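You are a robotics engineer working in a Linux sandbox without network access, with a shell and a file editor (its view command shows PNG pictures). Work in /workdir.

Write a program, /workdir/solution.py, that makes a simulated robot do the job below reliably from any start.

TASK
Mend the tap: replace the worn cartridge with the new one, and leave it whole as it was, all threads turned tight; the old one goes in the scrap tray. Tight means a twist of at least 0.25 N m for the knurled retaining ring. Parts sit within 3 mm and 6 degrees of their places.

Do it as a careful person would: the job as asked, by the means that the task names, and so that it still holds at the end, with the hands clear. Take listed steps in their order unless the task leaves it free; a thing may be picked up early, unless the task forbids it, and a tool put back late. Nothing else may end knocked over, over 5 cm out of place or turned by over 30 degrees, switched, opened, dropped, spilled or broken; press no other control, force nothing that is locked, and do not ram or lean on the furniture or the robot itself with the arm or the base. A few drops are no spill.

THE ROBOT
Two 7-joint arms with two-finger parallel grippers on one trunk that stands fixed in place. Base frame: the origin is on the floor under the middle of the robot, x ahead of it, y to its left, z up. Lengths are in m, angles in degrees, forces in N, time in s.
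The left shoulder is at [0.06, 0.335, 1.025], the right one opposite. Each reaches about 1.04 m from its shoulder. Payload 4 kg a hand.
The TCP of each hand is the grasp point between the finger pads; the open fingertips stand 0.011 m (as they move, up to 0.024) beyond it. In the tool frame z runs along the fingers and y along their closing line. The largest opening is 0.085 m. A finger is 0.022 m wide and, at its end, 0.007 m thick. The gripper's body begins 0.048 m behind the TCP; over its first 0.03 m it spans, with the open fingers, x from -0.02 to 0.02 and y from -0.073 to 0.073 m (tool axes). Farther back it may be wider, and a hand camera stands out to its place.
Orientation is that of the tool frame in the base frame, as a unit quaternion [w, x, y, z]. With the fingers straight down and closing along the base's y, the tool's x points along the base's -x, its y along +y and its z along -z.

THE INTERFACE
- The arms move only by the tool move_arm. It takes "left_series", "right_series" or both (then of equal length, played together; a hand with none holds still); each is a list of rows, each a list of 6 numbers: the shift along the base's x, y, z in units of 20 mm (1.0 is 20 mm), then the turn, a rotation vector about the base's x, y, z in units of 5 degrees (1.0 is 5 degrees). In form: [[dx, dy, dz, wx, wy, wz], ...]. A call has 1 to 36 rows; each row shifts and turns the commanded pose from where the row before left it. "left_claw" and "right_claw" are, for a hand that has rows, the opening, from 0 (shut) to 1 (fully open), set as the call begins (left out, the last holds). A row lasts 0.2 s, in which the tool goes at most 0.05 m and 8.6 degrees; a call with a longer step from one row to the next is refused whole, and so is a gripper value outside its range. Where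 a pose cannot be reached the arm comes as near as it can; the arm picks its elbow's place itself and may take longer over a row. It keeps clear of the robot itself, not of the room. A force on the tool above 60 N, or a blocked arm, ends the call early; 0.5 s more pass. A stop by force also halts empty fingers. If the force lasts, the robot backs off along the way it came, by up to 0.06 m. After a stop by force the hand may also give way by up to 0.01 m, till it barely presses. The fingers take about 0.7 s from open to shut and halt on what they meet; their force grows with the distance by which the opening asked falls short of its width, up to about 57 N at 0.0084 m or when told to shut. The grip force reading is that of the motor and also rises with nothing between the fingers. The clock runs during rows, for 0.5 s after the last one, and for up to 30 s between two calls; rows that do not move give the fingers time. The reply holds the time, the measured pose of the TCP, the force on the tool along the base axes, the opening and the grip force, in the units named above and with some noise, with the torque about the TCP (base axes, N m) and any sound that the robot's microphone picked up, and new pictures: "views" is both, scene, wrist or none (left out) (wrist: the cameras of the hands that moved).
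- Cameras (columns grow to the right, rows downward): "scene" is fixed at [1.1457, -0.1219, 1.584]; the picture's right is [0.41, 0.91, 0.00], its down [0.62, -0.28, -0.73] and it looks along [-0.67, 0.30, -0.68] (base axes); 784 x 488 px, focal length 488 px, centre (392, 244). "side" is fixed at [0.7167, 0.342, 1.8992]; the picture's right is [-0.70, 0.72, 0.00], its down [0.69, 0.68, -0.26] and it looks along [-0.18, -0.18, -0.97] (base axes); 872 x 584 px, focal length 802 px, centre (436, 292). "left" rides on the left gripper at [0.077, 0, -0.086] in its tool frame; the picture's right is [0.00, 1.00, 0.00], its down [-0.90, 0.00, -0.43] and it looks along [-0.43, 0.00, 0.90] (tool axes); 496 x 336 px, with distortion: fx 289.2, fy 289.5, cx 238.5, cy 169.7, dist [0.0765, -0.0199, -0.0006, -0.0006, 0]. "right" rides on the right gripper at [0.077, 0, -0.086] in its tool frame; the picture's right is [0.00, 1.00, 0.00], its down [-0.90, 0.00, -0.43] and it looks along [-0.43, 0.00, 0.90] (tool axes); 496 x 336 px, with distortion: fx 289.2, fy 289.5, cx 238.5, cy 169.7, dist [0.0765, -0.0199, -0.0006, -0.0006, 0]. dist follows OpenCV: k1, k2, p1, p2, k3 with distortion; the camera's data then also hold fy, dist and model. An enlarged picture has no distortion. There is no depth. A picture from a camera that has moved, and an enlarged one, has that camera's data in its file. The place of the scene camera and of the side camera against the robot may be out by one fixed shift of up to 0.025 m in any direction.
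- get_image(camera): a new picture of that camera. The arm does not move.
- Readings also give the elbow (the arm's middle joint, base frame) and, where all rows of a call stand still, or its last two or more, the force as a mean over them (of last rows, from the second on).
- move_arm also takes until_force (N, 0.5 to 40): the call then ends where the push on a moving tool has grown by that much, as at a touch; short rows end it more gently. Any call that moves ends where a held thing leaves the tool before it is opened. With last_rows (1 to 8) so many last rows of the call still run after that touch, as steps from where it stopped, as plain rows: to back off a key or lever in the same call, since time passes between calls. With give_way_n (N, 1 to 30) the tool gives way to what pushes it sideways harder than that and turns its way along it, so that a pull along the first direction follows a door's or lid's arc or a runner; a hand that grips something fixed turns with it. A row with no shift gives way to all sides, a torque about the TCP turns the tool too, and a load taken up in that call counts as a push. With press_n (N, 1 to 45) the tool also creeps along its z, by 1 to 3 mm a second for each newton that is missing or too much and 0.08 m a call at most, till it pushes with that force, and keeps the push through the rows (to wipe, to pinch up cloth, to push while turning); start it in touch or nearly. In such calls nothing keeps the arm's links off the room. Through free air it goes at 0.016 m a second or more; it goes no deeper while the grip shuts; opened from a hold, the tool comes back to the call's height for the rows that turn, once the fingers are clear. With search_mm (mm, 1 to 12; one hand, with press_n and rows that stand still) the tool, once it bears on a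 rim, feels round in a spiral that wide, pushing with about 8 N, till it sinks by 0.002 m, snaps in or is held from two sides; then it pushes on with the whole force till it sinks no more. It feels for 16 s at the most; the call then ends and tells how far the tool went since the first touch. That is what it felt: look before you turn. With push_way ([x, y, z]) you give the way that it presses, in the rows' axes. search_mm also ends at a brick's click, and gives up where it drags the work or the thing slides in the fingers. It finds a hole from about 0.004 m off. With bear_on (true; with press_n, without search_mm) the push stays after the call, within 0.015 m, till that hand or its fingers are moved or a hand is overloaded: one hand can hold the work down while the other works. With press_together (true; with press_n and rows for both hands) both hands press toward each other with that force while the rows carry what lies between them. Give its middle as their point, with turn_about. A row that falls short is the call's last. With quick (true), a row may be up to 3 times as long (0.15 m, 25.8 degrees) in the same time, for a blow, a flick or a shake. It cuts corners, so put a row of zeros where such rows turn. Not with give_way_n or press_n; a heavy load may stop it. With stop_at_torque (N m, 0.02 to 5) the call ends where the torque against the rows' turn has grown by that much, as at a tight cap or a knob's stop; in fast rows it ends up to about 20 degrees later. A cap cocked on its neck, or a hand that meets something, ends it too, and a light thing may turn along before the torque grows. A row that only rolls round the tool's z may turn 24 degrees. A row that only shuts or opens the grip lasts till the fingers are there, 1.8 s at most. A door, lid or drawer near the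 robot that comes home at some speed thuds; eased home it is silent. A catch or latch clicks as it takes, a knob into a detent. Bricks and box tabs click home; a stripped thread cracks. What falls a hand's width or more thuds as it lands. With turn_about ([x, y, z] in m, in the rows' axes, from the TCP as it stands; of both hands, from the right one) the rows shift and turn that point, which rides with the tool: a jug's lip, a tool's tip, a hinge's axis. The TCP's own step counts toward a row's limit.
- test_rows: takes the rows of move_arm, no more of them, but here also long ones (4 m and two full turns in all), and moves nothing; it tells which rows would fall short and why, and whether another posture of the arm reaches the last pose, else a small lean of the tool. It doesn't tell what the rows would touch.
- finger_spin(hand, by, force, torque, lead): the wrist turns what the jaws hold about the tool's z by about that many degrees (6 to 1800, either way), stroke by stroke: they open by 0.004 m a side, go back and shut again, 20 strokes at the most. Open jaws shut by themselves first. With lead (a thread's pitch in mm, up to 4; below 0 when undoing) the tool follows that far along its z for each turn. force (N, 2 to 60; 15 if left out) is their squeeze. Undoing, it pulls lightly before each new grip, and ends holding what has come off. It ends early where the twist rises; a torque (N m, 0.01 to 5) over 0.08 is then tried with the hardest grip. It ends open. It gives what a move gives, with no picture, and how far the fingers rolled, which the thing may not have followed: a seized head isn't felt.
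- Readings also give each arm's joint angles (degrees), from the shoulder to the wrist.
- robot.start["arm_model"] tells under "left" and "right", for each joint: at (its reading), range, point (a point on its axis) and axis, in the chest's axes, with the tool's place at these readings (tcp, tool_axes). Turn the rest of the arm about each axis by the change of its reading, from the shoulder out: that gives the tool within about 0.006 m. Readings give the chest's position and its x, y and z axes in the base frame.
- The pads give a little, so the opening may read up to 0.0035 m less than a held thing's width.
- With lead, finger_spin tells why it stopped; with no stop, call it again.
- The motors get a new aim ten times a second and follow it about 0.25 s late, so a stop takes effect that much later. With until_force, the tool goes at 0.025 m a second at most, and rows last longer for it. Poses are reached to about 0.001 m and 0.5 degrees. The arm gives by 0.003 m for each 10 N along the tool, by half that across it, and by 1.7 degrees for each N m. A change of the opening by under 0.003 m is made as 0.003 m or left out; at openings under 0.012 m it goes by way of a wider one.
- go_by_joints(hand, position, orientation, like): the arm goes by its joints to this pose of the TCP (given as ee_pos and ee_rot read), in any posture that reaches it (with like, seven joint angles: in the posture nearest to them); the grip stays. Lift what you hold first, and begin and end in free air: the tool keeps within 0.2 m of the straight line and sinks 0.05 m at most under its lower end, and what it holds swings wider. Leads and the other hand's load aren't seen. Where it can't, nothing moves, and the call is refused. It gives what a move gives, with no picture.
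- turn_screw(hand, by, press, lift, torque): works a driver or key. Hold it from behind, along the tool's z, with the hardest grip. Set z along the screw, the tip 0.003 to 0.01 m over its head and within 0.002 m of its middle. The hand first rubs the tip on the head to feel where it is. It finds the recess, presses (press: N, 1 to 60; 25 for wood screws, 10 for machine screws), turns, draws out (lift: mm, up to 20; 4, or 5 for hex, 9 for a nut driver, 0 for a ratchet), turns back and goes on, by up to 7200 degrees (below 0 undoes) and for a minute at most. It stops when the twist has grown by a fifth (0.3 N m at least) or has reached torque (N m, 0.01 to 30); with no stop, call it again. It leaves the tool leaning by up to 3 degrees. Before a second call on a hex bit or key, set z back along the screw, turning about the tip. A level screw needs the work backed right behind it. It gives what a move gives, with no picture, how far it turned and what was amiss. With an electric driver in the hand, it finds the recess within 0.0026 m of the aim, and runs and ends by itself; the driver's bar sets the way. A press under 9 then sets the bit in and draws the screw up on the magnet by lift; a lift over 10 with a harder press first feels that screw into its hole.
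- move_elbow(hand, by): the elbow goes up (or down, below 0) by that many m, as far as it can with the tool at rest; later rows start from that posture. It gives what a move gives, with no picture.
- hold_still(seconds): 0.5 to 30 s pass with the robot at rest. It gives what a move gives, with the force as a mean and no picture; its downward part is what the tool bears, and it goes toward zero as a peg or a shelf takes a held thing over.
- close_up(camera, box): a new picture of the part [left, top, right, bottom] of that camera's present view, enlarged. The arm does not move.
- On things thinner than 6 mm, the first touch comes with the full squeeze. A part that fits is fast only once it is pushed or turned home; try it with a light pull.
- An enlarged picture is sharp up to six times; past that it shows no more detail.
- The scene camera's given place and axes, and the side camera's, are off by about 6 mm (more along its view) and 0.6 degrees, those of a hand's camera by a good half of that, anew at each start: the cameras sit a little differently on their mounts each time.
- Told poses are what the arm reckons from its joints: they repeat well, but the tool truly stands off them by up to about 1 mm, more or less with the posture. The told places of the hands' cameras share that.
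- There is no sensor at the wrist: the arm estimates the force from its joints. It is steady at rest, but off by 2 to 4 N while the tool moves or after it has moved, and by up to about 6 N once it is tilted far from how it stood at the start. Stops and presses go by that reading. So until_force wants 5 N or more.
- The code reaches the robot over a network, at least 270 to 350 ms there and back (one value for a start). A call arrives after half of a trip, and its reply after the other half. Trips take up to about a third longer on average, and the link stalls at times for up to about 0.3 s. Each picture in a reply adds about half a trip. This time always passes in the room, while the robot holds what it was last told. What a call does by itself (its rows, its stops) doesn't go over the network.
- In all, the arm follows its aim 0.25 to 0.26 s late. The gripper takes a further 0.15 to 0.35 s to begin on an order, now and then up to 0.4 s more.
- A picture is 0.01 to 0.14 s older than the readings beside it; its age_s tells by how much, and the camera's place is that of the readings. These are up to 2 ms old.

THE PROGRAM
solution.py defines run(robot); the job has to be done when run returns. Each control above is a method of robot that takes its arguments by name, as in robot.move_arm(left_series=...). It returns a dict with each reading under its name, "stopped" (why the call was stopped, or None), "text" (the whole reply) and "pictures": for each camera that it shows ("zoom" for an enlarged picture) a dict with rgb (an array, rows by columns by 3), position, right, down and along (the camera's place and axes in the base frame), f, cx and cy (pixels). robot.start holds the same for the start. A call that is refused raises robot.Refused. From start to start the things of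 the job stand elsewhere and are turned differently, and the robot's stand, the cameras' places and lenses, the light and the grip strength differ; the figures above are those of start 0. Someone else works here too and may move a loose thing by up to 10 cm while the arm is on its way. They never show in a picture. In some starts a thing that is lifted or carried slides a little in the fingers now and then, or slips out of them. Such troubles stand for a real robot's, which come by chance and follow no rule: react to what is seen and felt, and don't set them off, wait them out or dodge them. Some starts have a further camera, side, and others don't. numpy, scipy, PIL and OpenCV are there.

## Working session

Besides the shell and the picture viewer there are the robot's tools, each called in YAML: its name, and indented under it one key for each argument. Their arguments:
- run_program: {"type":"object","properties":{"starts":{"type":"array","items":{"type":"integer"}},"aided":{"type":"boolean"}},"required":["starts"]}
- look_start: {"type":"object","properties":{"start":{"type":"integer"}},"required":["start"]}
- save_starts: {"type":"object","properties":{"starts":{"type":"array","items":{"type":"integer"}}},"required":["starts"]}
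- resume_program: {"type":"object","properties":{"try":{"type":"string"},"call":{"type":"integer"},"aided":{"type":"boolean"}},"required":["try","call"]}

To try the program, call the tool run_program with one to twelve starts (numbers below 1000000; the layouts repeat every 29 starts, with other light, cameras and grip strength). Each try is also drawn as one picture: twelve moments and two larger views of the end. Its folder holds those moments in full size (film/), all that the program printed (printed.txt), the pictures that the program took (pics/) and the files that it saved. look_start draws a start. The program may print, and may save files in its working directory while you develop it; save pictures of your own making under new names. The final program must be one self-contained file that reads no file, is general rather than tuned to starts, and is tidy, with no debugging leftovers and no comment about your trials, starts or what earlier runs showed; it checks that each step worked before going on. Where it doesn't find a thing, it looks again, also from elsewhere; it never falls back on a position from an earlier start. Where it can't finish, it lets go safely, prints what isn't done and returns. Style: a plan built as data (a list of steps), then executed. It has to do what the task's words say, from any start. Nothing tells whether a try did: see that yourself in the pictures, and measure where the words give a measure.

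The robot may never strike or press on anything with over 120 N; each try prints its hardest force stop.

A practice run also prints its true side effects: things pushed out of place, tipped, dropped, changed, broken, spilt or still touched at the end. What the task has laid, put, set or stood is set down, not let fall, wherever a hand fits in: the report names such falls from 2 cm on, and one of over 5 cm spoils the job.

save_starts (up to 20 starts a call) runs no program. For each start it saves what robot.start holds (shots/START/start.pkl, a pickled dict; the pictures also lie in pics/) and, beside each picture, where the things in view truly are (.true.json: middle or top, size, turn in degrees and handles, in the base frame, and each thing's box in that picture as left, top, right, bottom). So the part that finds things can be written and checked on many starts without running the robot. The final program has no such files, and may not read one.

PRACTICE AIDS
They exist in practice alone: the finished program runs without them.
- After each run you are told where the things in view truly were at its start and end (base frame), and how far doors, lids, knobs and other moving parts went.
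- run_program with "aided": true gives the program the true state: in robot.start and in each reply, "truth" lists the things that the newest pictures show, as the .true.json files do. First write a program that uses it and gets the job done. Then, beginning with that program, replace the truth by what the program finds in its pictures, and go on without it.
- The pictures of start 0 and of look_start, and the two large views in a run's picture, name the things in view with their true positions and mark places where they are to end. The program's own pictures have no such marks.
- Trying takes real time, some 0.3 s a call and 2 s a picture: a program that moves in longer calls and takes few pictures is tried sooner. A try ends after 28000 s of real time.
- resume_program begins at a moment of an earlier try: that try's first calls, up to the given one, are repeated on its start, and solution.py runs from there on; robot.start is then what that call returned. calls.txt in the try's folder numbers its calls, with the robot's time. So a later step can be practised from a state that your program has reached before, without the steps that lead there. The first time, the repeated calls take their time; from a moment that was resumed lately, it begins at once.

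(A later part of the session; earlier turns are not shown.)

View /tmp/v/m0.png

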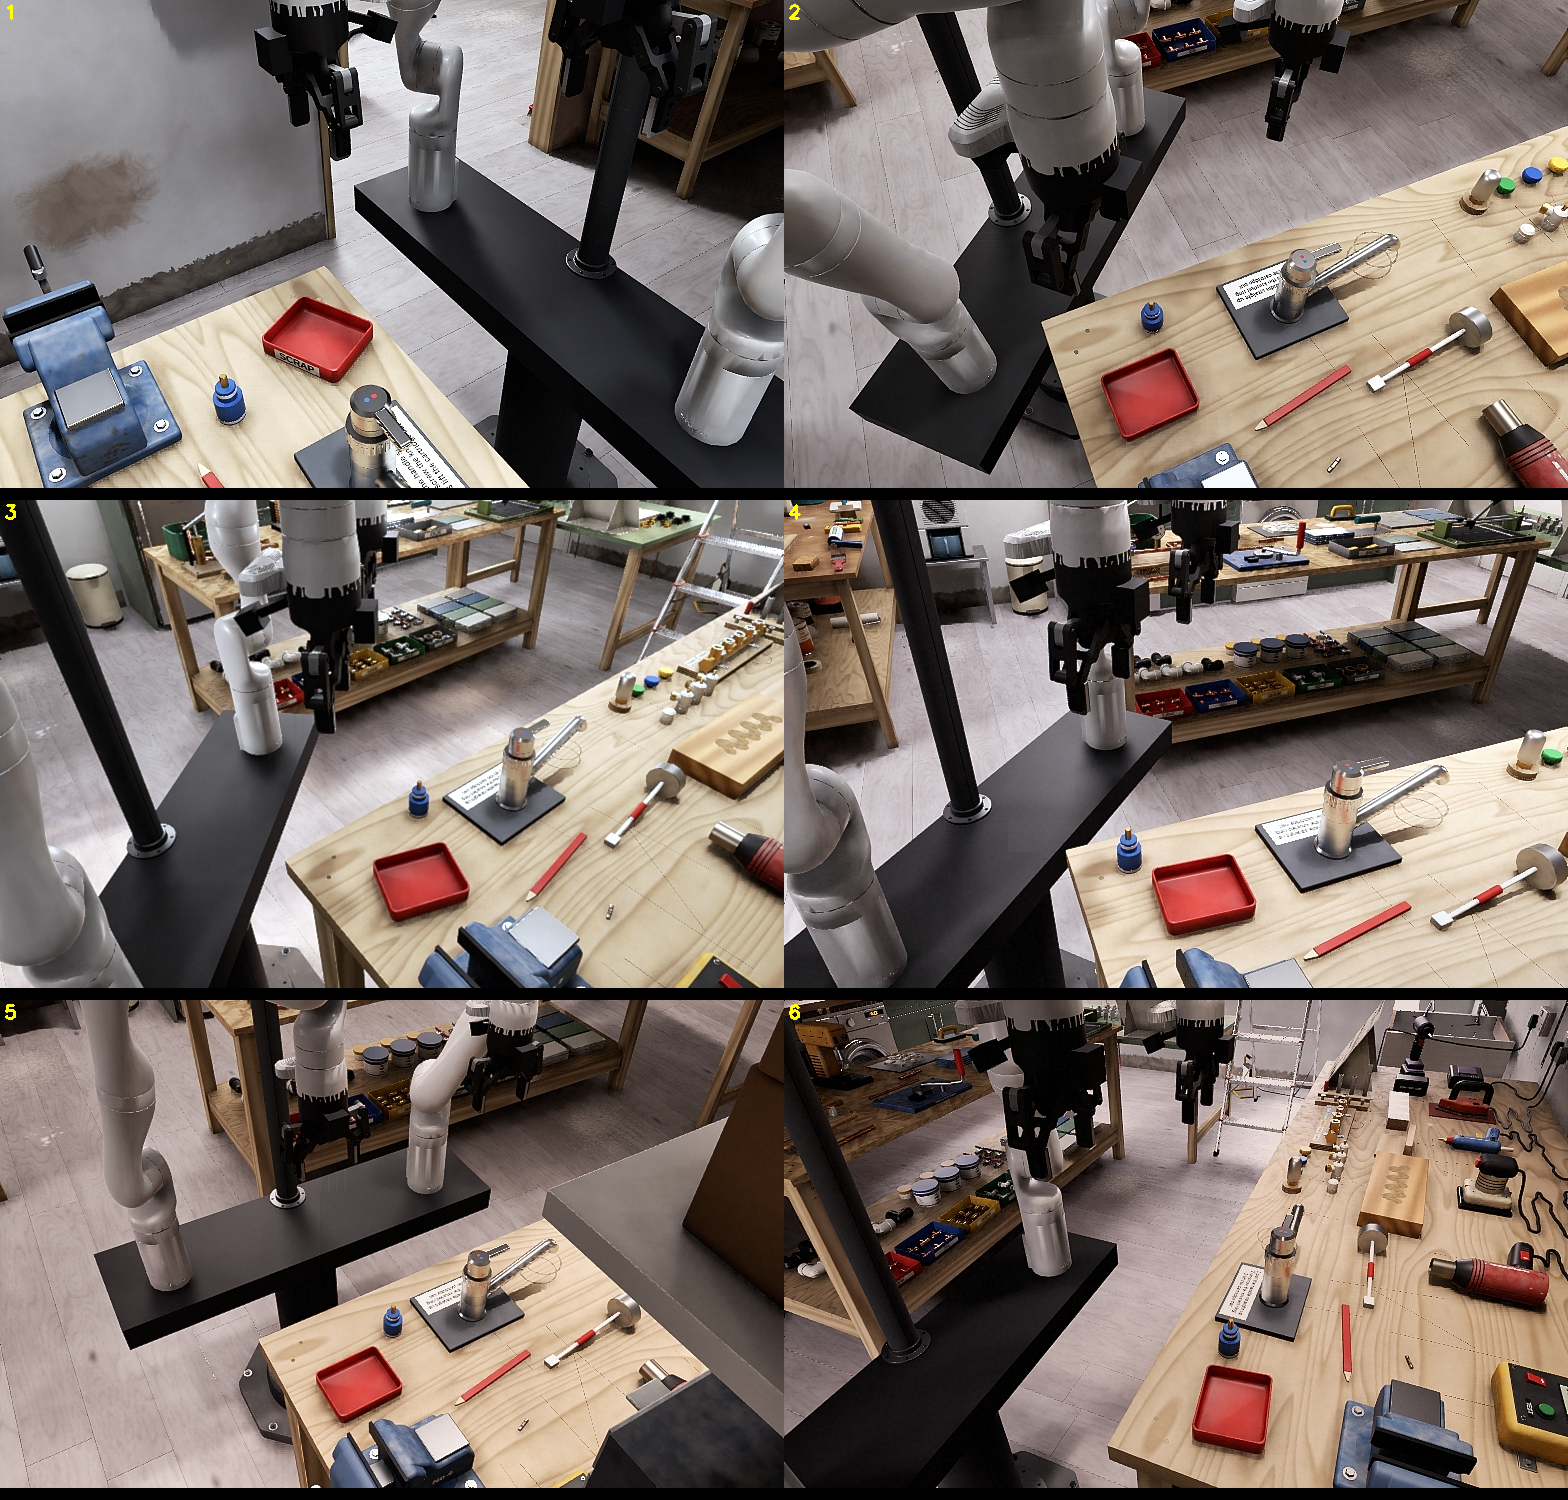

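View /tmp/v/m6.png

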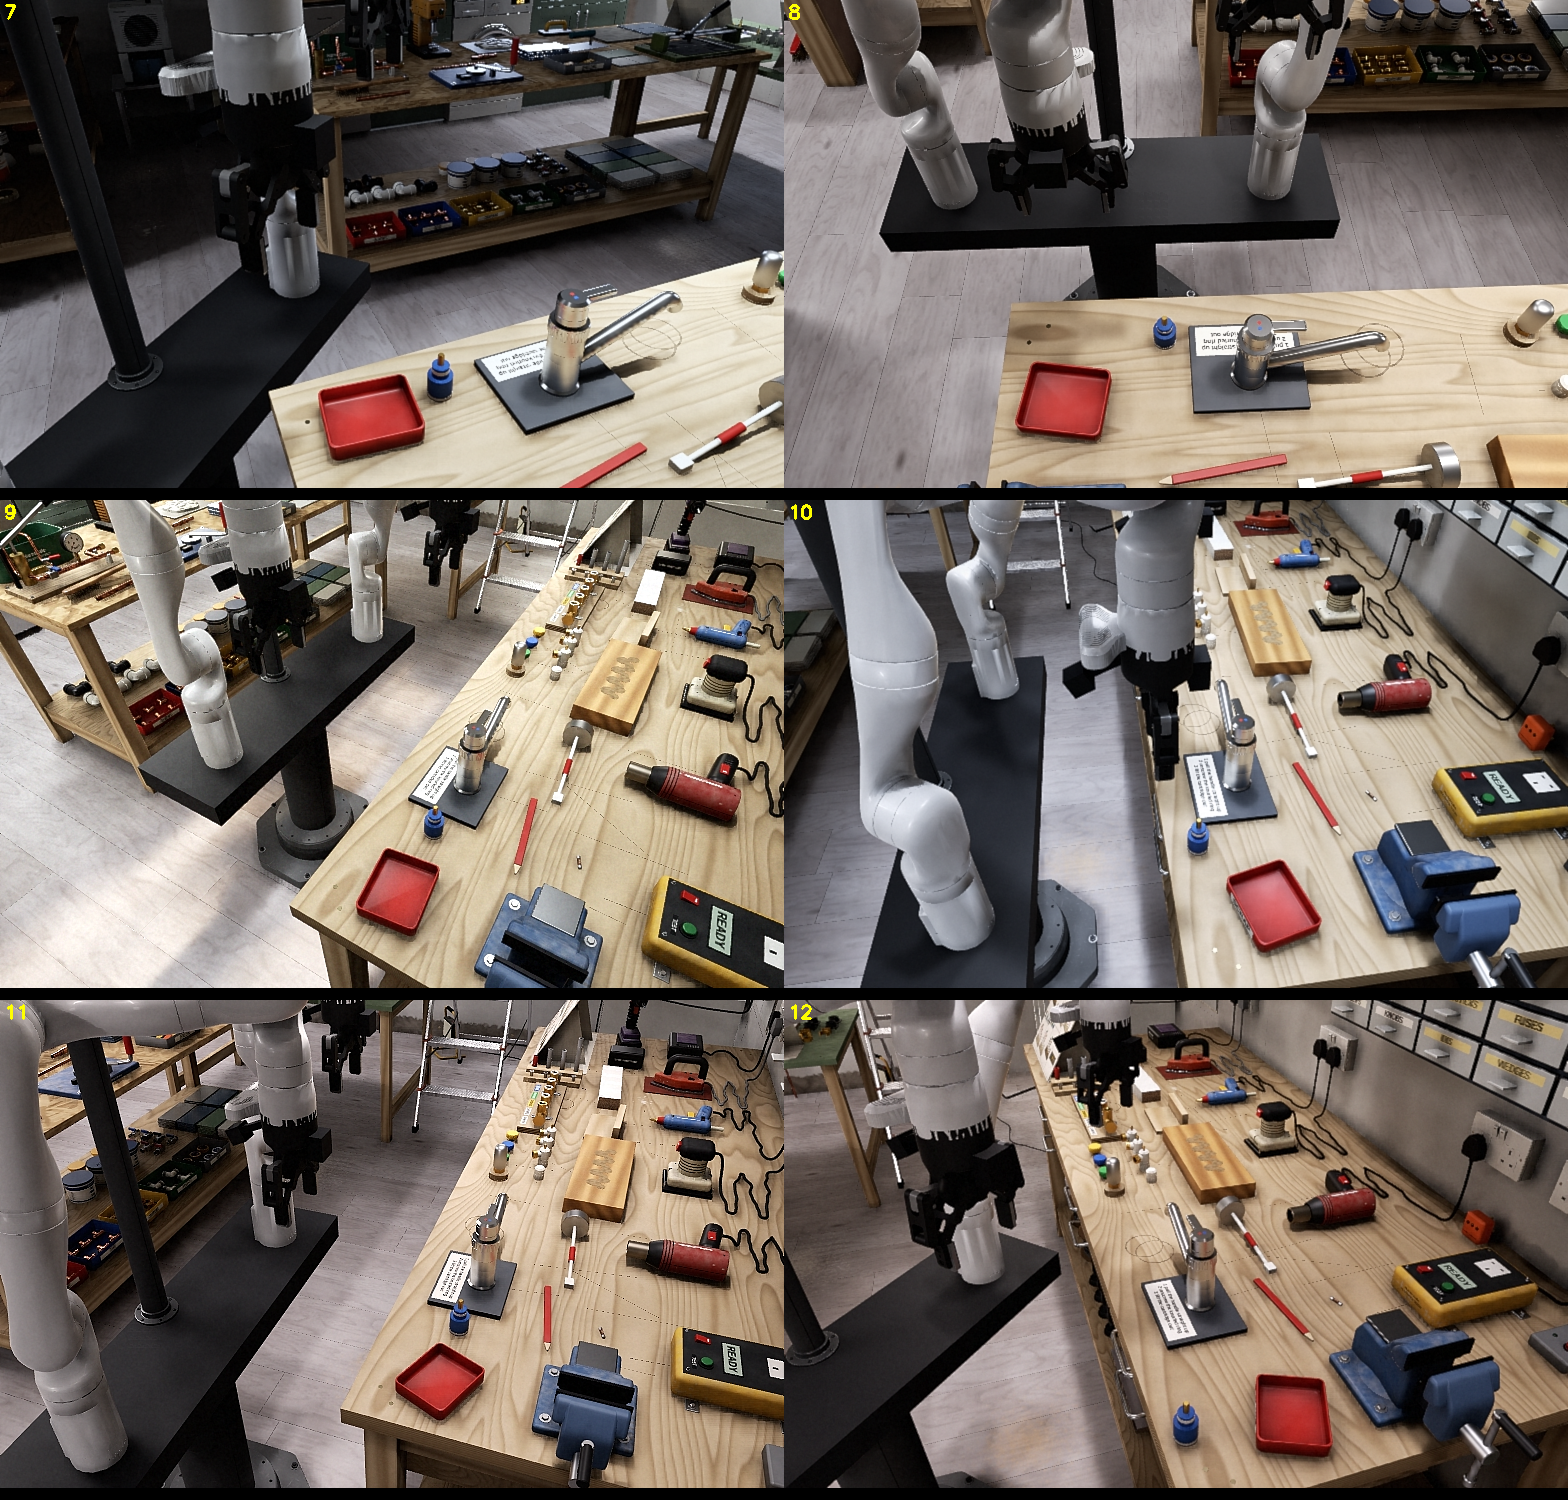

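View /tmp/v/m12.png

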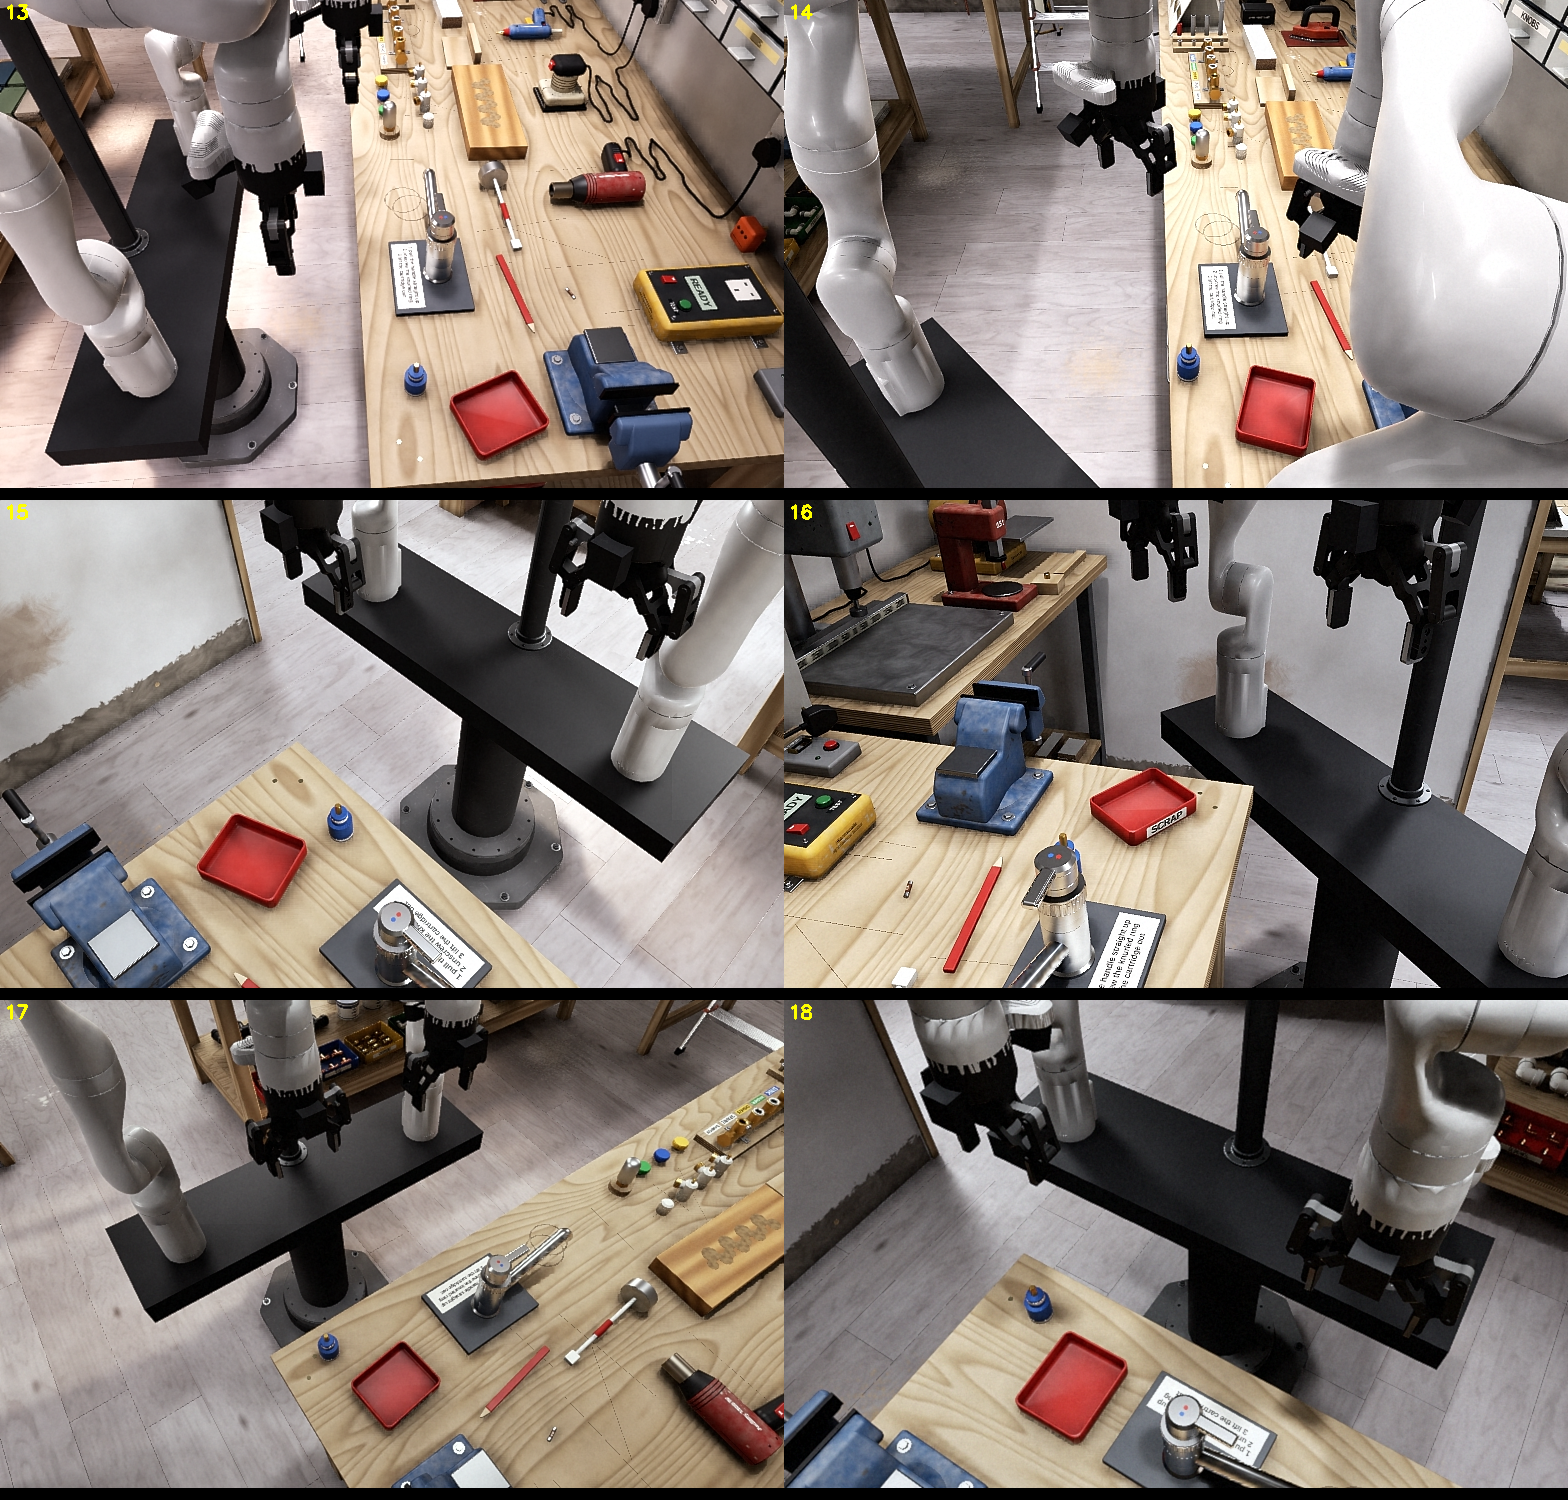

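```bash
mkdir -p /workdir/dev; cd /workdir; cat > dev/lib.py <<'E'
import numpy as np, cv2, pickle, time
from scipy.spatial.transform import Rotation as Rot

def quat2R(q):
    return Rot.from_quat([q[1],q[2],q[3],q[0]]).as_matrix()
def Rz(d): return Rot.from_euler('z',d,degrees=True).as_matrix()
DOWN=np.diag([-1.,1.,-1.])
def down(yaw,tilt=0):
    return Rz(yaw)@Rot.from_euler('y',-tilt,degrees=True).as_matrix()@DOWN
def project(pic,P):
    d=np.asarray(P,float)-pic['position']
    x,y,z=d@pic['right'],d@pic['down'],d@pic['along']
    x,y=x/z,y/z
    if pic.get('dist') is not None:
        k1,k2,p1,p2,k3=pic['dist']; r2=x*x+y*y; k=1+k1*r2+k2*r2*r2+k3*r2**3
        x,y=x*k+2*p1*x*y+p2*(r2+2*x*x), y*k+p1*(r2+2*y*y)+2*p2*x*y
    return np.stack([pic['f']*x+pic['cx'],pic.get('fy',pic['f'])*y+pic['cy']],-1)
class Arm:
    def __init__(s,robot,hand):
        s.r=robot; s.h=hand; s.last=robot.start; s.n=0
    @property
    def pos(s): return np.array(s.last[s.h+'_ee_pos'])
    @property
    def R(s): return quat2R(s.last[s.h+'_ee_rot'])
    @property
    def yaw(s):
        R=s.R; return np.degrees(np.arctan2(-R[0,1],R[1,1]))
    def show(s,tag=''):
        r=s.last;h=s.h
        print(tag,'t',r['clock'],'pos',r[h+'_ee_pos'],'yaw %.1f'%s.yaw,'z',np.round(s.R[:,2],3),'F',r[h+'_ft_force'],'T',r[h+'_wrist_torque'],'w',r[h+'_width'],'g',r[h+'_grip_force'],'J',r[h+'_joint angles'],'stop',r['stopped'])
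        extra=[l for l in r['text'].split('\n') if not l.startswith(('clock','left_','right_','chest'))]
        if extra: print('    >>',extra)
    def rows(s,rows,claw=None,tag='',**k):
        k[s.h+'_series']=[list(map(float,x)) for x in rows]
        if claw is not None: k[s.h+'_claw']=float(claw)
        s.last=s.r.move_arm(**k); s.show(tag); return s.last
    def go(s,p=None,R=None,claw=None,step=0.04,astep=8,tag='go',**k):
        d=np.zeros(3) if p is None else np.array(p)-s.pos
        w=np.zeros(3) if R is None else Rot.from_matrix(R@s.R.T).as_rotvec(degrees=True)
        n=int(max(1,np.ceil(np.linalg.norm(d)/step),np.ceil(np.linalg.norm(w)/astep)))
        row=np.r_[d/n/0.02,w/n/5]
        while n>0:
            m=min(n,36); s.rows([row]*m,claw,tag,**k); n-=m
        return s.last
    def by(s,d=(0,0,0),yaw=0,n=None,claw=None,tag='by',**k):
        d=np.array(d,float)
        n=n or int(max(1,np.ceil(np.linalg.norm(d)/0.02),np.ceil(abs(yaw)/8)))
        return s.rows([np.r_[d/n/0.02,0,0,yaw/n/5]]*n,claw,tag,**k)
    def grip(s,claw,tag='grip'):
        return s.rows([[0]*6],claw,tag)
    def pic(s,name=None,cam=None):
        cam=cam or s.h
        r=s.r.get_image(camera=cam); p=r['pictures'][cam]
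        if name: save(name,p,r)
        return p
    def zoom(s,P,half,name=None,cam=None,pic=None):
        cam=cam or s.h
        pic=pic or s.pic(cam=cam)
        u=project(pic,P); dist=(np.array(P)-pic['position'])@pic['along']; h=half*pic['f']/dist
        H,W=pic['rgb'].shape[:2]
        box=[int(max(0,u[0]-h)),int(max(0,u[1]-h)),int(min(W,u[0]+h)),int(min(H,u[1]+h))]
        r=s.r.close_up(camera=cam,box=box); p=r['pictures']['zoom']
        print('zoom',name,box,p['rgb'].shape,{k:v for k,v in p.items() if k!='rgb'})
        if name: save(name,p,r)
        return p
def save(name,p,r=None):
    cv2.imwrite('my_'+name+'.png',p['rgb'][:,:,::-1])
    q=dict(p)
    if r: q['reply']={k:v for k,v in r.items() if k!='pictures'}
    pickle.dump(q,open('my_'+name+'.pkl','wb'))
def truth(r): return {t['name']:t for t in r.get('truth',[])}
E
cat > dev/e1.py <<'E'
def run(robot):
    T=truth(robot.start); print(list(T))
    a=Arm(robot,'left')
    ring=np.array(T['knurled retaining ring']['centre']); new=np.array(T['new cartridge']['centre'])
    a.go([ring[0],ring[1],1.10],down(0)); p=a.pic('top'); a.zoom(ring,0.09,'ztop',pic=p)
    a.go([ring[0]-0.04,ring[1],1.08],down(0,30)); p=a.pic('tilt'); a.zoom(ring,0.05,'ztilt',pic=p)
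    a.go([new[0],new[1],1.10],down(0))
    a.go([new[0],new[1],0.97],down(0)); p=a.pic('new'); a.zoom(new,0.04,'znew',pic=p)
    a.go([new[0]-0.03,new[1],0.96],down(0,35)); p=a.pic('new2'); a.zoom(new,0.04,'znew2',pic=p)
    a.go([new[0],new[1],1.10],down(0))
    a.zoom(ring,0.08,'scene_tap',cam='scene')
    a.zoom(new,0.05,'scene_new',cam='scene')
    a.zoom(new,0.04,'side_new',cam='side')
    a.zoom(ring,0.09,'side_tap',cam='side')
E
cat dev/lib.py dev/e1.py > solution.py
```

```text
(no output)
```

run_program:
  starts: [0]
  aided: true

```text
start 0: the program ran to its end; ended at 24 s after 22 calls; force stops 0; side effects: none; picture: runs/002_start0/film.png
truly, at the start (base frame, m): new cartridge middle [0.637, 0.143, 0.885], turned -108.0 degrees; knurled retaining ring middle [0.583, 0.329, 0.962], turned -45.0 degrees; mixer handle middle [0.569, 0.344, 0.991], turned -45.0 degrees; mixer tap scrap top [0.829, 0.176, 0.854], turned -53.0 degrees; water hammer damper middle [0.237, 0.598, 0.896], turned -45.0 degrees; mixer tap middle [0.537, 0.354, 0.912], turned -45.0 degrees; damper holder middle [0.237, 0.598, 0.858], turned -45.0 degrees; spotlight with spliced lead middle [0.588, 0.545, 0.88], turned -41.0 degrees; stop end middle [0.286, 0.682, 0.866], turned -45.0 degrees; green handwheel middle [0.182, 0.646, 0.861], turned -45.0 degrees
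truly, at the end (base frame, m): new cartridge middle [0.637, 0.143, 0.885], turned -108.0 degrees; knurled retaining ring middle [0.583, 0.329, 0.962], turned -45.0 degrees; mixer handle middle [0.569, 0.344, 0.991], turned -45.0 degrees; mixer tap scrap top [0.829, 0.176, 0.854], turned -53.0 degrees; mixer tap middle [0.537, 0.354, 0.912], turned -45.0 degrees; scrap tray middle [0.829, 0.176, 0.864], turned -53.0 degrees; flat pencil middle [0.714, 0.391, 0.853], turned -37.0 degrees; vice jaw middle [0.984, 0.247, 0.931], slid to 0.03 (shut 0.0, open 0.06); 13 amp plug fuse middle [0.792, 0.453, 0.853], turned -25.0 degrees; vice handle middle [1.042, 0.188, 0.925], turned to 1800.0 degrees (shut 0.0, open 3600.0)
truly, parts that move: handles drawer slides from 0 (shut) to 359 (open) mm: 0 at the start, 0 to 0 on the way, 0 at the end; vice jaw slides from 0 (shut) to 60 (open) mm: 30 at the start, 30 to 30 on the way, 30 at the end; appliance tester switch turns from 0 (shut) to 24 (open) degrees: -0 at the start, -0 to -0 on the way, -0 at the end; vice handle turns from 0 (shut) to 3600 (open) degrees: 1800 at the start, 1800 to 1800 on the way, 1800 at the end
3, 55.7, -66.4, 103.6, -166.4] stop None
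    >> ["left joints allow a turn about the tool's z of: [360.0, -10.0]"]
zoom znew [178, 102, 302, 226] (331, 496, 3) {'position': array([0.5599, 0.1424, 1.0553]), 'right': array([ 2.0e-04,  1.0e+00, -2.5e-03]), 'down': array([9.026e-01, 8.000e-04, 4.304e-01]), 'along': array([ 0.4304, -0.0023, -0.9026]), 'f': 774.5, 'cx': 243.8, 'cy': 180.3, 'age_s': 0.084}
go t 15.8 pos [0.6069, 0.143, 0.9598] yaw 0.1 z [ 0.571  0.003 -0.821] F [0.7, 0.8, -1.4] T [-0.16, -0.12, 0.15] w 0.0853 g 0.0 J [75.9, 56.4, 93.7, 106.6, -77.0, 54.5, -142.7] stop None
    >> ["left joints allow a turn about the tool's z of: [360.0, -30.0]"]
zoom znew2 [171, 74, 305, 207] (331, 496, 3) {'position': array([0.4952, 0.1424, 0.986 ]), 'right': array([-0.0031,  1.    ,  0.0029]), 'down': array([ 0.4977, -0.0009,  0.8674]), 'along': array([ 0.8674,  0.0041, -0.4977]), 'f': 724.1, 'cx': 249.0, 'cy': 237.2, 'age_s': 0.077}
go t 19.5 pos [0.6355, 0.1438, 1.0921] yaw 0.2 z [ 0.038  0.006 -0.999] F [0.5, -0.4, -1.1] T [0.02, 0.08, 0.03] w 0.0853 g 0.2 J [37.7, 56.6, 95.7, 35.9, -72.7, 117.5, -175.7] stop None
    >> ['left hand out of reach, approached as far as the arm can: row 5 (row 5: joint 6, 7 at its end (1 is at the shoulder); short by 0.009 m and 2.0 degrees)', "left joints allow a turn about the tool's z of: [360.0, 0.0]"]
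zoom scene_tap [445, 191, 529, 275] (488, 784, 3) {'position': array([ 1.1457, -0.1219,  1.584 ]), 'right': array([0.4065, 0.9137, 0.    ]), 'down': array([ 0.6225, -0.2769, -0.732 ]), 'along': array([-0.6688,  0.2975, -0.6813]), 'f': 2834.6, 'cx': -159.9, 'cy': 307.9, 'age_s': 0.106}
zoom scene_new [383, 283, 438, 337] (488, 784, 3) {'position': array([ 1.1457, -0.1219,  1.584 ]), 'right': array([0.4065, 0.9137, 0.    ]), 'down': array([ 0.6225, -0.2769, -0.732 ]), 'along': array([-0.6688,  0.2975, -0.6813]), 'f': 4409.4, 'cx': 224.8, 'cy': -352.4, 'age_s': 0.075}
zoom side_new [337, 316, 399, 378] (584, 872, 3) {'position': array([0.7167, 0.342 , 1.8992]), 'right': array([-0.6988,  0.7153,  0.    ]), 'down': array([ 0.6913,  0.6753, -0.2571]), 'along': array([-0.1839, -0.1797, -0.9664]), 'f': 7556.8, 'cx': 1076.5, 'cy': -226.1, 'age_s': 0.095}
zoom side_tap [430, 334, 585, 489] (584, 872, 3) {'position': array([0.7167, 0.342 , 1.8992]), 'right': array([-0.6988,  0.7153,  0.    ]), 'down': array([ 0.6913,  0.6753, -0.2571]), 'along': array([-0.1839, -0.1797, -0.9664]), 'f': 3022.7, 'cx': 166.6, 'cy': -158.2, 'age_s': 0.087}
```

```bash
cd /workdir; ls runs/002_start0 runs/002_start0/*/; cat runs/002_start0/calls.txt | head -30; head -30 runs/002_start0/printed.txt; ls
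```

```text
runs/002_start0:
calls.txt
film
film.png
my_new.pkl
my_new.png
my_new2.pkl
my_new2.png
my_scene_new.pkl
my_scene_new.png
my_scene_tap.pkl
my_scene_tap.png
my_side_new.pkl
my_side_new.png
my_side_tap.pkl
my_side_tap.png
my_tilt.pkl
my_tilt.png
my_top.pkl
my_top.png
my_znew.pkl
my_znew.png
my_znew2.pkl
my_znew2.png
my_ztilt.pkl
my_ztilt.png
my_ztop.pkl
my_ztop.png
pics
printed.txt
solution.py

runs/002_start0/film/:
00_0s.png
01_7s.png
02_7s.png
03_12s.png
04_12s.png
05_20s.png
06_20s.png
07_20s.png
08_20s.png
09_21s.png
10_21s.png
11_24s.png

runs/002_start0/pics/:
000_left.json
000_left.png
000_right.json
000_right.png
000_scene.json
000_scene.png
000_side.json
000_side.png
002_left.json
002_left.png
003_zoom.json
003_zoom.png
006_left.json
006_left.png
007_zoom.json
007_zoom.png
011_left.json
011_left.png
012_zoom.json
012_zoom.png
014_left.json
014_left.png
015_zoom.json
015_zoom.png
018_scene.json
018_scene.png
019_zoom.json
019_zoom.png
020_scene.json
020_scene.png
021_zoom.json
021_zoom.png
022_side.json
022_side.png
023_zoom.json
023_zoom.png
024_side.json
024_side.png
025_zoom.json
025_zoom.png
1 2.9 s move_arm
2 3.3 s get_image
3 3.8 s close_up
4 6.6 s move_arm
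5 7.0 s get_image
6 7.5 s close_up
7 10.7 s move_arm
8 12.3 s move_arm
9 12.7 s get_image
10 13.2 s close_up
11 15.8 s move_arm
12 16.2 s get_image
13 16.8 s close_up
14 19.5 s move_arm
15 19.9 s get_image
16 20.4 s close_up
17 21.0 s get_image
18 21.6 s close_up
19 22.1 s get_image
20 22.7 s close_up
21 23.3 s get_image
22 23.9 s close_up
['new cartridge', 'knurled retaining ring', 'mixer handle', 'mixer tap scrap', 'water hammer damper', 'mixer tap', 'damper holder', 'spotlight with spliced lead', 'stop end', 'green handwheel']
go t 2.9 pos [0.5826, 0.3292, 1.1001] yaw -0.0 z [ 0.    -0.002 -1.   ] F [-0.5, 0.0, -0.4] T [0.0, -0.09, 0.1] w 0.0853 g 0.1 J [6.7, 29.8, 13.4, 57.0, -6.7, 93.8, -175.4] stop None
    >> ["left joints allow a turn about the tool's z of: [360.0, 0.0]"]
zoom ztop [128, 26, 349, 248] (331, 496, 3) {'position': array([0.506 , 0.329 , 1.1856]), 'right': array([ 0.    ,  1.    , -0.0011]), 'down': array([9.034e-01, 5.000e-04, 4.287e-01]), 'along': array([ 0.4287, -0.001 , -0.9034]), 'f': 436.9, 'cx': 247.7, 'cy': 213.0, 'age_s': 0.106}
go t 6.6 pos [0.5431, 0.3288, 1.0798] yaw 0.1 z [ 0.497 -0.001 -0.868] F [1.3, 1.0, 0.7] T [-0.08, 0.2, -0.06] w 0.0853 g 0.1 J [33.5, 3.8, 36.2, 104.7, -5.0, 42.5, -175.1] stop None
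    >> ["left joints allow a turn about the tool's z of: [350.0, 0.0]"]
zoom ztilt [170, 44, 308, 182] (331, 496, 3) {'position': array([0.434 , 0.3284, 1.1153]), 'right': array([-5.0e-04,  1.0e+00, -2.3e-03]), 'down': array([0.5702, 0.0022, 0.8215]), 'along': array([ 0.8215, -0.0009, -0.5702]), 'f': 703.0, 'cx': 246.5, 'cy': 300.8, 'age_s': 0.076}
go t 10.7 pos [0.6326, 0.1512, 1.099] yaw -0.5 z [ 0.03   0.002 -1.   ] F [0.0, 1.7, -0.5] T [-0.17, 0.06, 0.01] w 0.0853 g 0.0 J [36.8, 54.9, 91.9, 35.3, -69.3, 117.2, -175.0] stop None
    >> ['left hand out of reach, approached as far as the arm can: row 6 (row 6: joint 6, 7 at its end (1 is at the shoulder); short by 0.01 m and 1.0 degrees)', "left joints allow a turn about the tool's z of: [360.0, 0.0]"]
go t 12.3 pos [0.6367, 0.1427, 0.9699] yaw -0.0 z [ 0.002 -0.004 -1.   ] F [-0.6, 0.2, 0.6] T [0.03, -0.13, 0.04] w 0.0853 g 0.0 J [44.5, 62.9, 88.3, 55.7, -66.4, 103.6, -166.4] stop None
    >> ["left joints allow a turn about the tool's z of: [360.0, -10.0]"]
zoom znew [178, 102, 302, 226] (331, 496, 3) {'position': array([0.5599, 0.1424, 1.0553]), 'right': array([ 2.0e-04,  1.0e+00, -2.5e-03]), 'down': array([9.026e-01, 8.000e-04, 4.304e-01]), 'along': array([ 0.4304, -0.0023, -0.9026]), 'f': 774.5, 'cx': 243.8, 'cy': 180.3, 'age_s': 0.084}
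go t 15.8 pos [0.6069, 0.143, 0.9598] yaw 0.1 z [ 0.571  0.003 -0.821] F [0.7, 0.8, -1.4] T [-0.16, -0.12, 0.15] w 0.0853 g 0.0 J [75.9, 56.4, 93.7, 106.6, -77.0, 54.5, -142.7] stop None
    >> ["left joints allow a turn about the tool's z of: [360.0, -30.0]"]
zoom znew2 [171, 74, 305, 207] (331, 496, 3) {'position': array([0.4952, 0.1424, 0.986 ]), 'right': array([-0.0031,  1.    ,  0.0029]), 'down': array([ 0.4977, -0.0009,  0.8674]), 'along': array([ 0.8674,  0.0041, -0.4977]), 'f': 724.1, 'cx': 249.0, 'cy': 237.2, 'age_s': 0.077}
go t 19.5 pos [0.6355, 0.1438, 1.0921] yaw 0.2 z [ 0.038  0.006 -0.999] F [0.5, -0.4, -1.1] T [0.02, 0.08, 0.03] w 0.0853 g 0.2 J [37.7, 56.6, 95.7, 35.9, -72.7, 117.5, -175.7] stop None
    >> ['left hand out of reach, approached as far as the arm can: row 5 (row 5: joint 6, 7 at its end (1 is at the shoulder); short by 0.009 m and 2.0 degrees)', "left joints allow a turn about the tool's z of: [360.0, 0.0]"]
zoom scene_tap [445, 191, 529, 275] (488, 784, 3) {'position': array([ 1.1457, -0.1219,  1.584 ]), 'right': array([0.4065, 0.9137, 0.    ]), 'down': array([ 0.6225, -0.2769, -0.732 ]), 'along': array([-0.6688,  0.2975, -0.6813]), 'f': 2834.6, 'cx': -159.9, 'cy': 307.9, 'age_s': 0.106}
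zoom scene_new [383, 283, 438, 337] (488, 784, 3) {'position': array([ 1.1457, -0.1219,  1.584 ]), 'right': array([0.4065, 0.9137, 0.    ]), 'down': array([ 0.6225, -0.2769, -0.732 ]), 'along': array([-0.6688,  0.2975, -0.6813]), 'f': 4409.4, 'cx': 224.8, 'cy': -352.4, 'age_s': 0.075}
zoom side_new [337, 316, 399, 378] (584, 872, 3) {'position': array([0.7167, 0.342 , 1.8992]), 'right': array([-0.6988,  0.7153,  0.    ]), 'down': array([ 0.6913,  0.6753, -0.2571]), 'along': array([-0.1839, -0.1797, -0.9664]), 'f': 7556.8, 'cx': 1076.5, 'cy': -226.1, 'age_s': 0.095}
zoom side_tap [430, 334, 585, 489] (584, 872, 3) {'position': array([0.7167, 0.342 , 1.8992]), 'right': array([-0.6988,  0.7153,  0.    ]), 'down': array([ 0.6913,  0.6753, -0.2571]), 'along': array([-0.1839, -0.1797, -0.9664]), 'f': 3022.7, 'cx': 166.6, 'cy': -158.2, 'age_s': 0.087}
dev
pics
runs
shots
solution.py
start0
```

```bash
cd /workdir; cat > dev/m.py <<'E'
#!/usr/bin/env python3
# montage: m.py out cols W H files...
import sys,cv2,numpy as np,os
out,cols,W,H=sys.argv[1],int(sys.argv[2]),int(sys.argv[3]),int(sys.argv[4]); fs=sys.argv[5:]
o=np.zeros((H*((len(fs)+cols-1)//cols),W*cols,3),np.uint8)
for k,f in enumerate(fs):
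    im=cv2.imread(f)
    if im is None: continue
    s=min(W/im.shape[1],H/im.shape[0]); im=cv2.resize(im,None,fx=s,fy=s,interpolation=cv2.INTER_AREA if s<1 else cv2.INTER_CUBIC)[:H,:W].copy()
    p=f.split('/'); tag=os.path.basename(f)[:-4]
    for q in p:
        if '_start' in q: tag=q.split('_start')[1]+':'+tag
    cv2.putText(im,tag,(4,14),0,0.45,(0,0,0),3);cv2.putText(im,tag,(4,14),0,0.45,(0,255,255),1)
    o[k//cols*H:k//cols*H+im.shape[0],k%cols*W:k%cols*W+im.shape[1]]=im
cv2.imwrite(out,o)
E
chmod +x dev/m.py; cd runs/002_start0; ../../dev/m.py /tmp/v/a.png 3 520 350 my_{top,ztop,ztilt,new,znew,znew2,scene_tap,scene_new,side_new}.png
```

```text
(no output)
```

View /tmp/v/a.png

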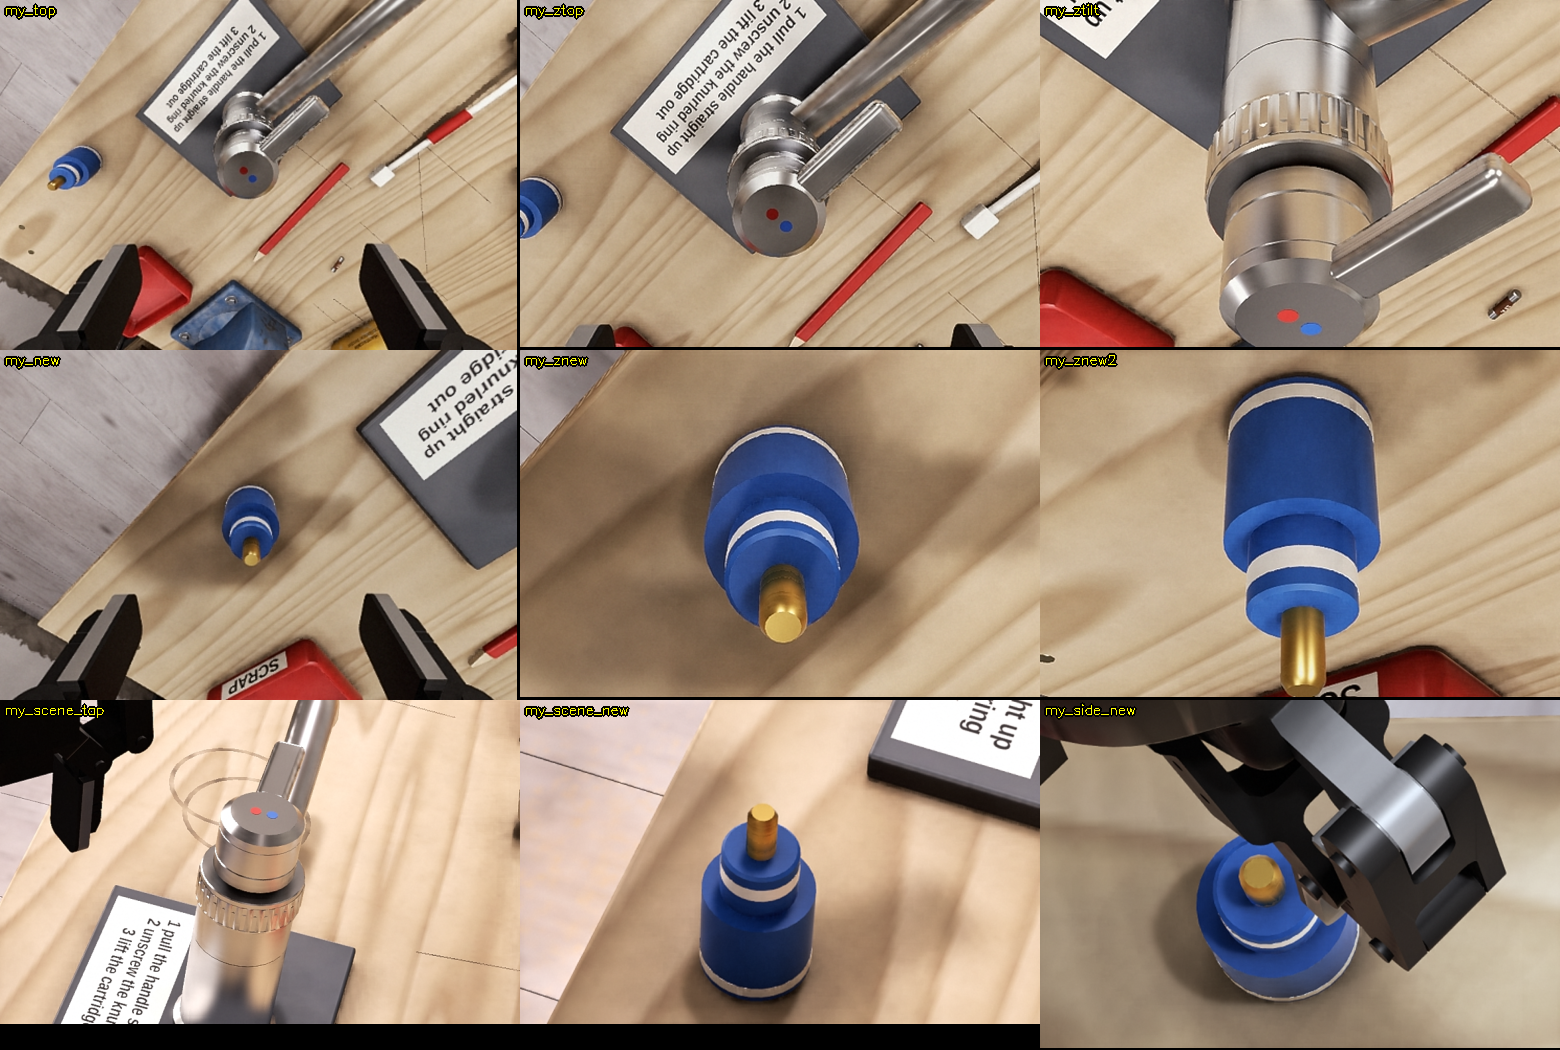

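```bash
cd /workdir; cat > dev/e2.py <<'E'
def tr(a,tag=''):
    r=a.r.move_arm(**{a.h+'_series':[[0]*6]},views='both')
    for n,t in truth(r).items():
        if any(k in n for k in('cartridge','ring','mixer handle')): print('   TRUE',tag,n,t.get('centre'),t.get('size'),t.get('yaw'),t.get('tilt'),t.get('foot_top_z'))
def run(robot):
    T=truth(robot.start)
    a=Arm(robot,'left')
    ring=np.array(T['knurled retaining ring']['centre']); x,y=ring[:2]
    a.go([x,y,1.08],down(-90))
    a.go([x,y,1.000],down(-90),claw=0.75)
    a.grip(0); a.pic('hgrip')
    for i in range(12): a.by([0,0,0.002],tag='pull')
    a.by([0,0,0.03]); a.pic('hup'); tr(a)
    a.zoom([x,y,0.99],0.06,'scene_hup',cam='scene')
    a.go([x+0.12,y-0.02,1.05]); a.go([x+0.12,y-0.02,0.89])
    a.by([0,0,-0.025],until_force=6,n=10); a.grip(0.8); a.by([0,0,0.07]); p=a.pic('hdown'); tr(a)
    a.go([x+0.12,y-0.02,1.06]); a.go([x,y,1.06]); p=a.pic('nohandle'); a.zoom([x,y,0.975],0.04,'znohandle',pic=p)
    a.zoom([x,y,0.97],0.04,'scene_nohandle',cam='scene')
    a.go([x,y,0.975],claw=0.8)
    a.last=robot.finger_spin(hand='left',by=-180,force=30,lead=-1.5); a.show('spin'); print(a.last['text']); tr(a)
E
cat dev/lib.py dev/e2.py > solution.py
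```

```text
(no output)
```

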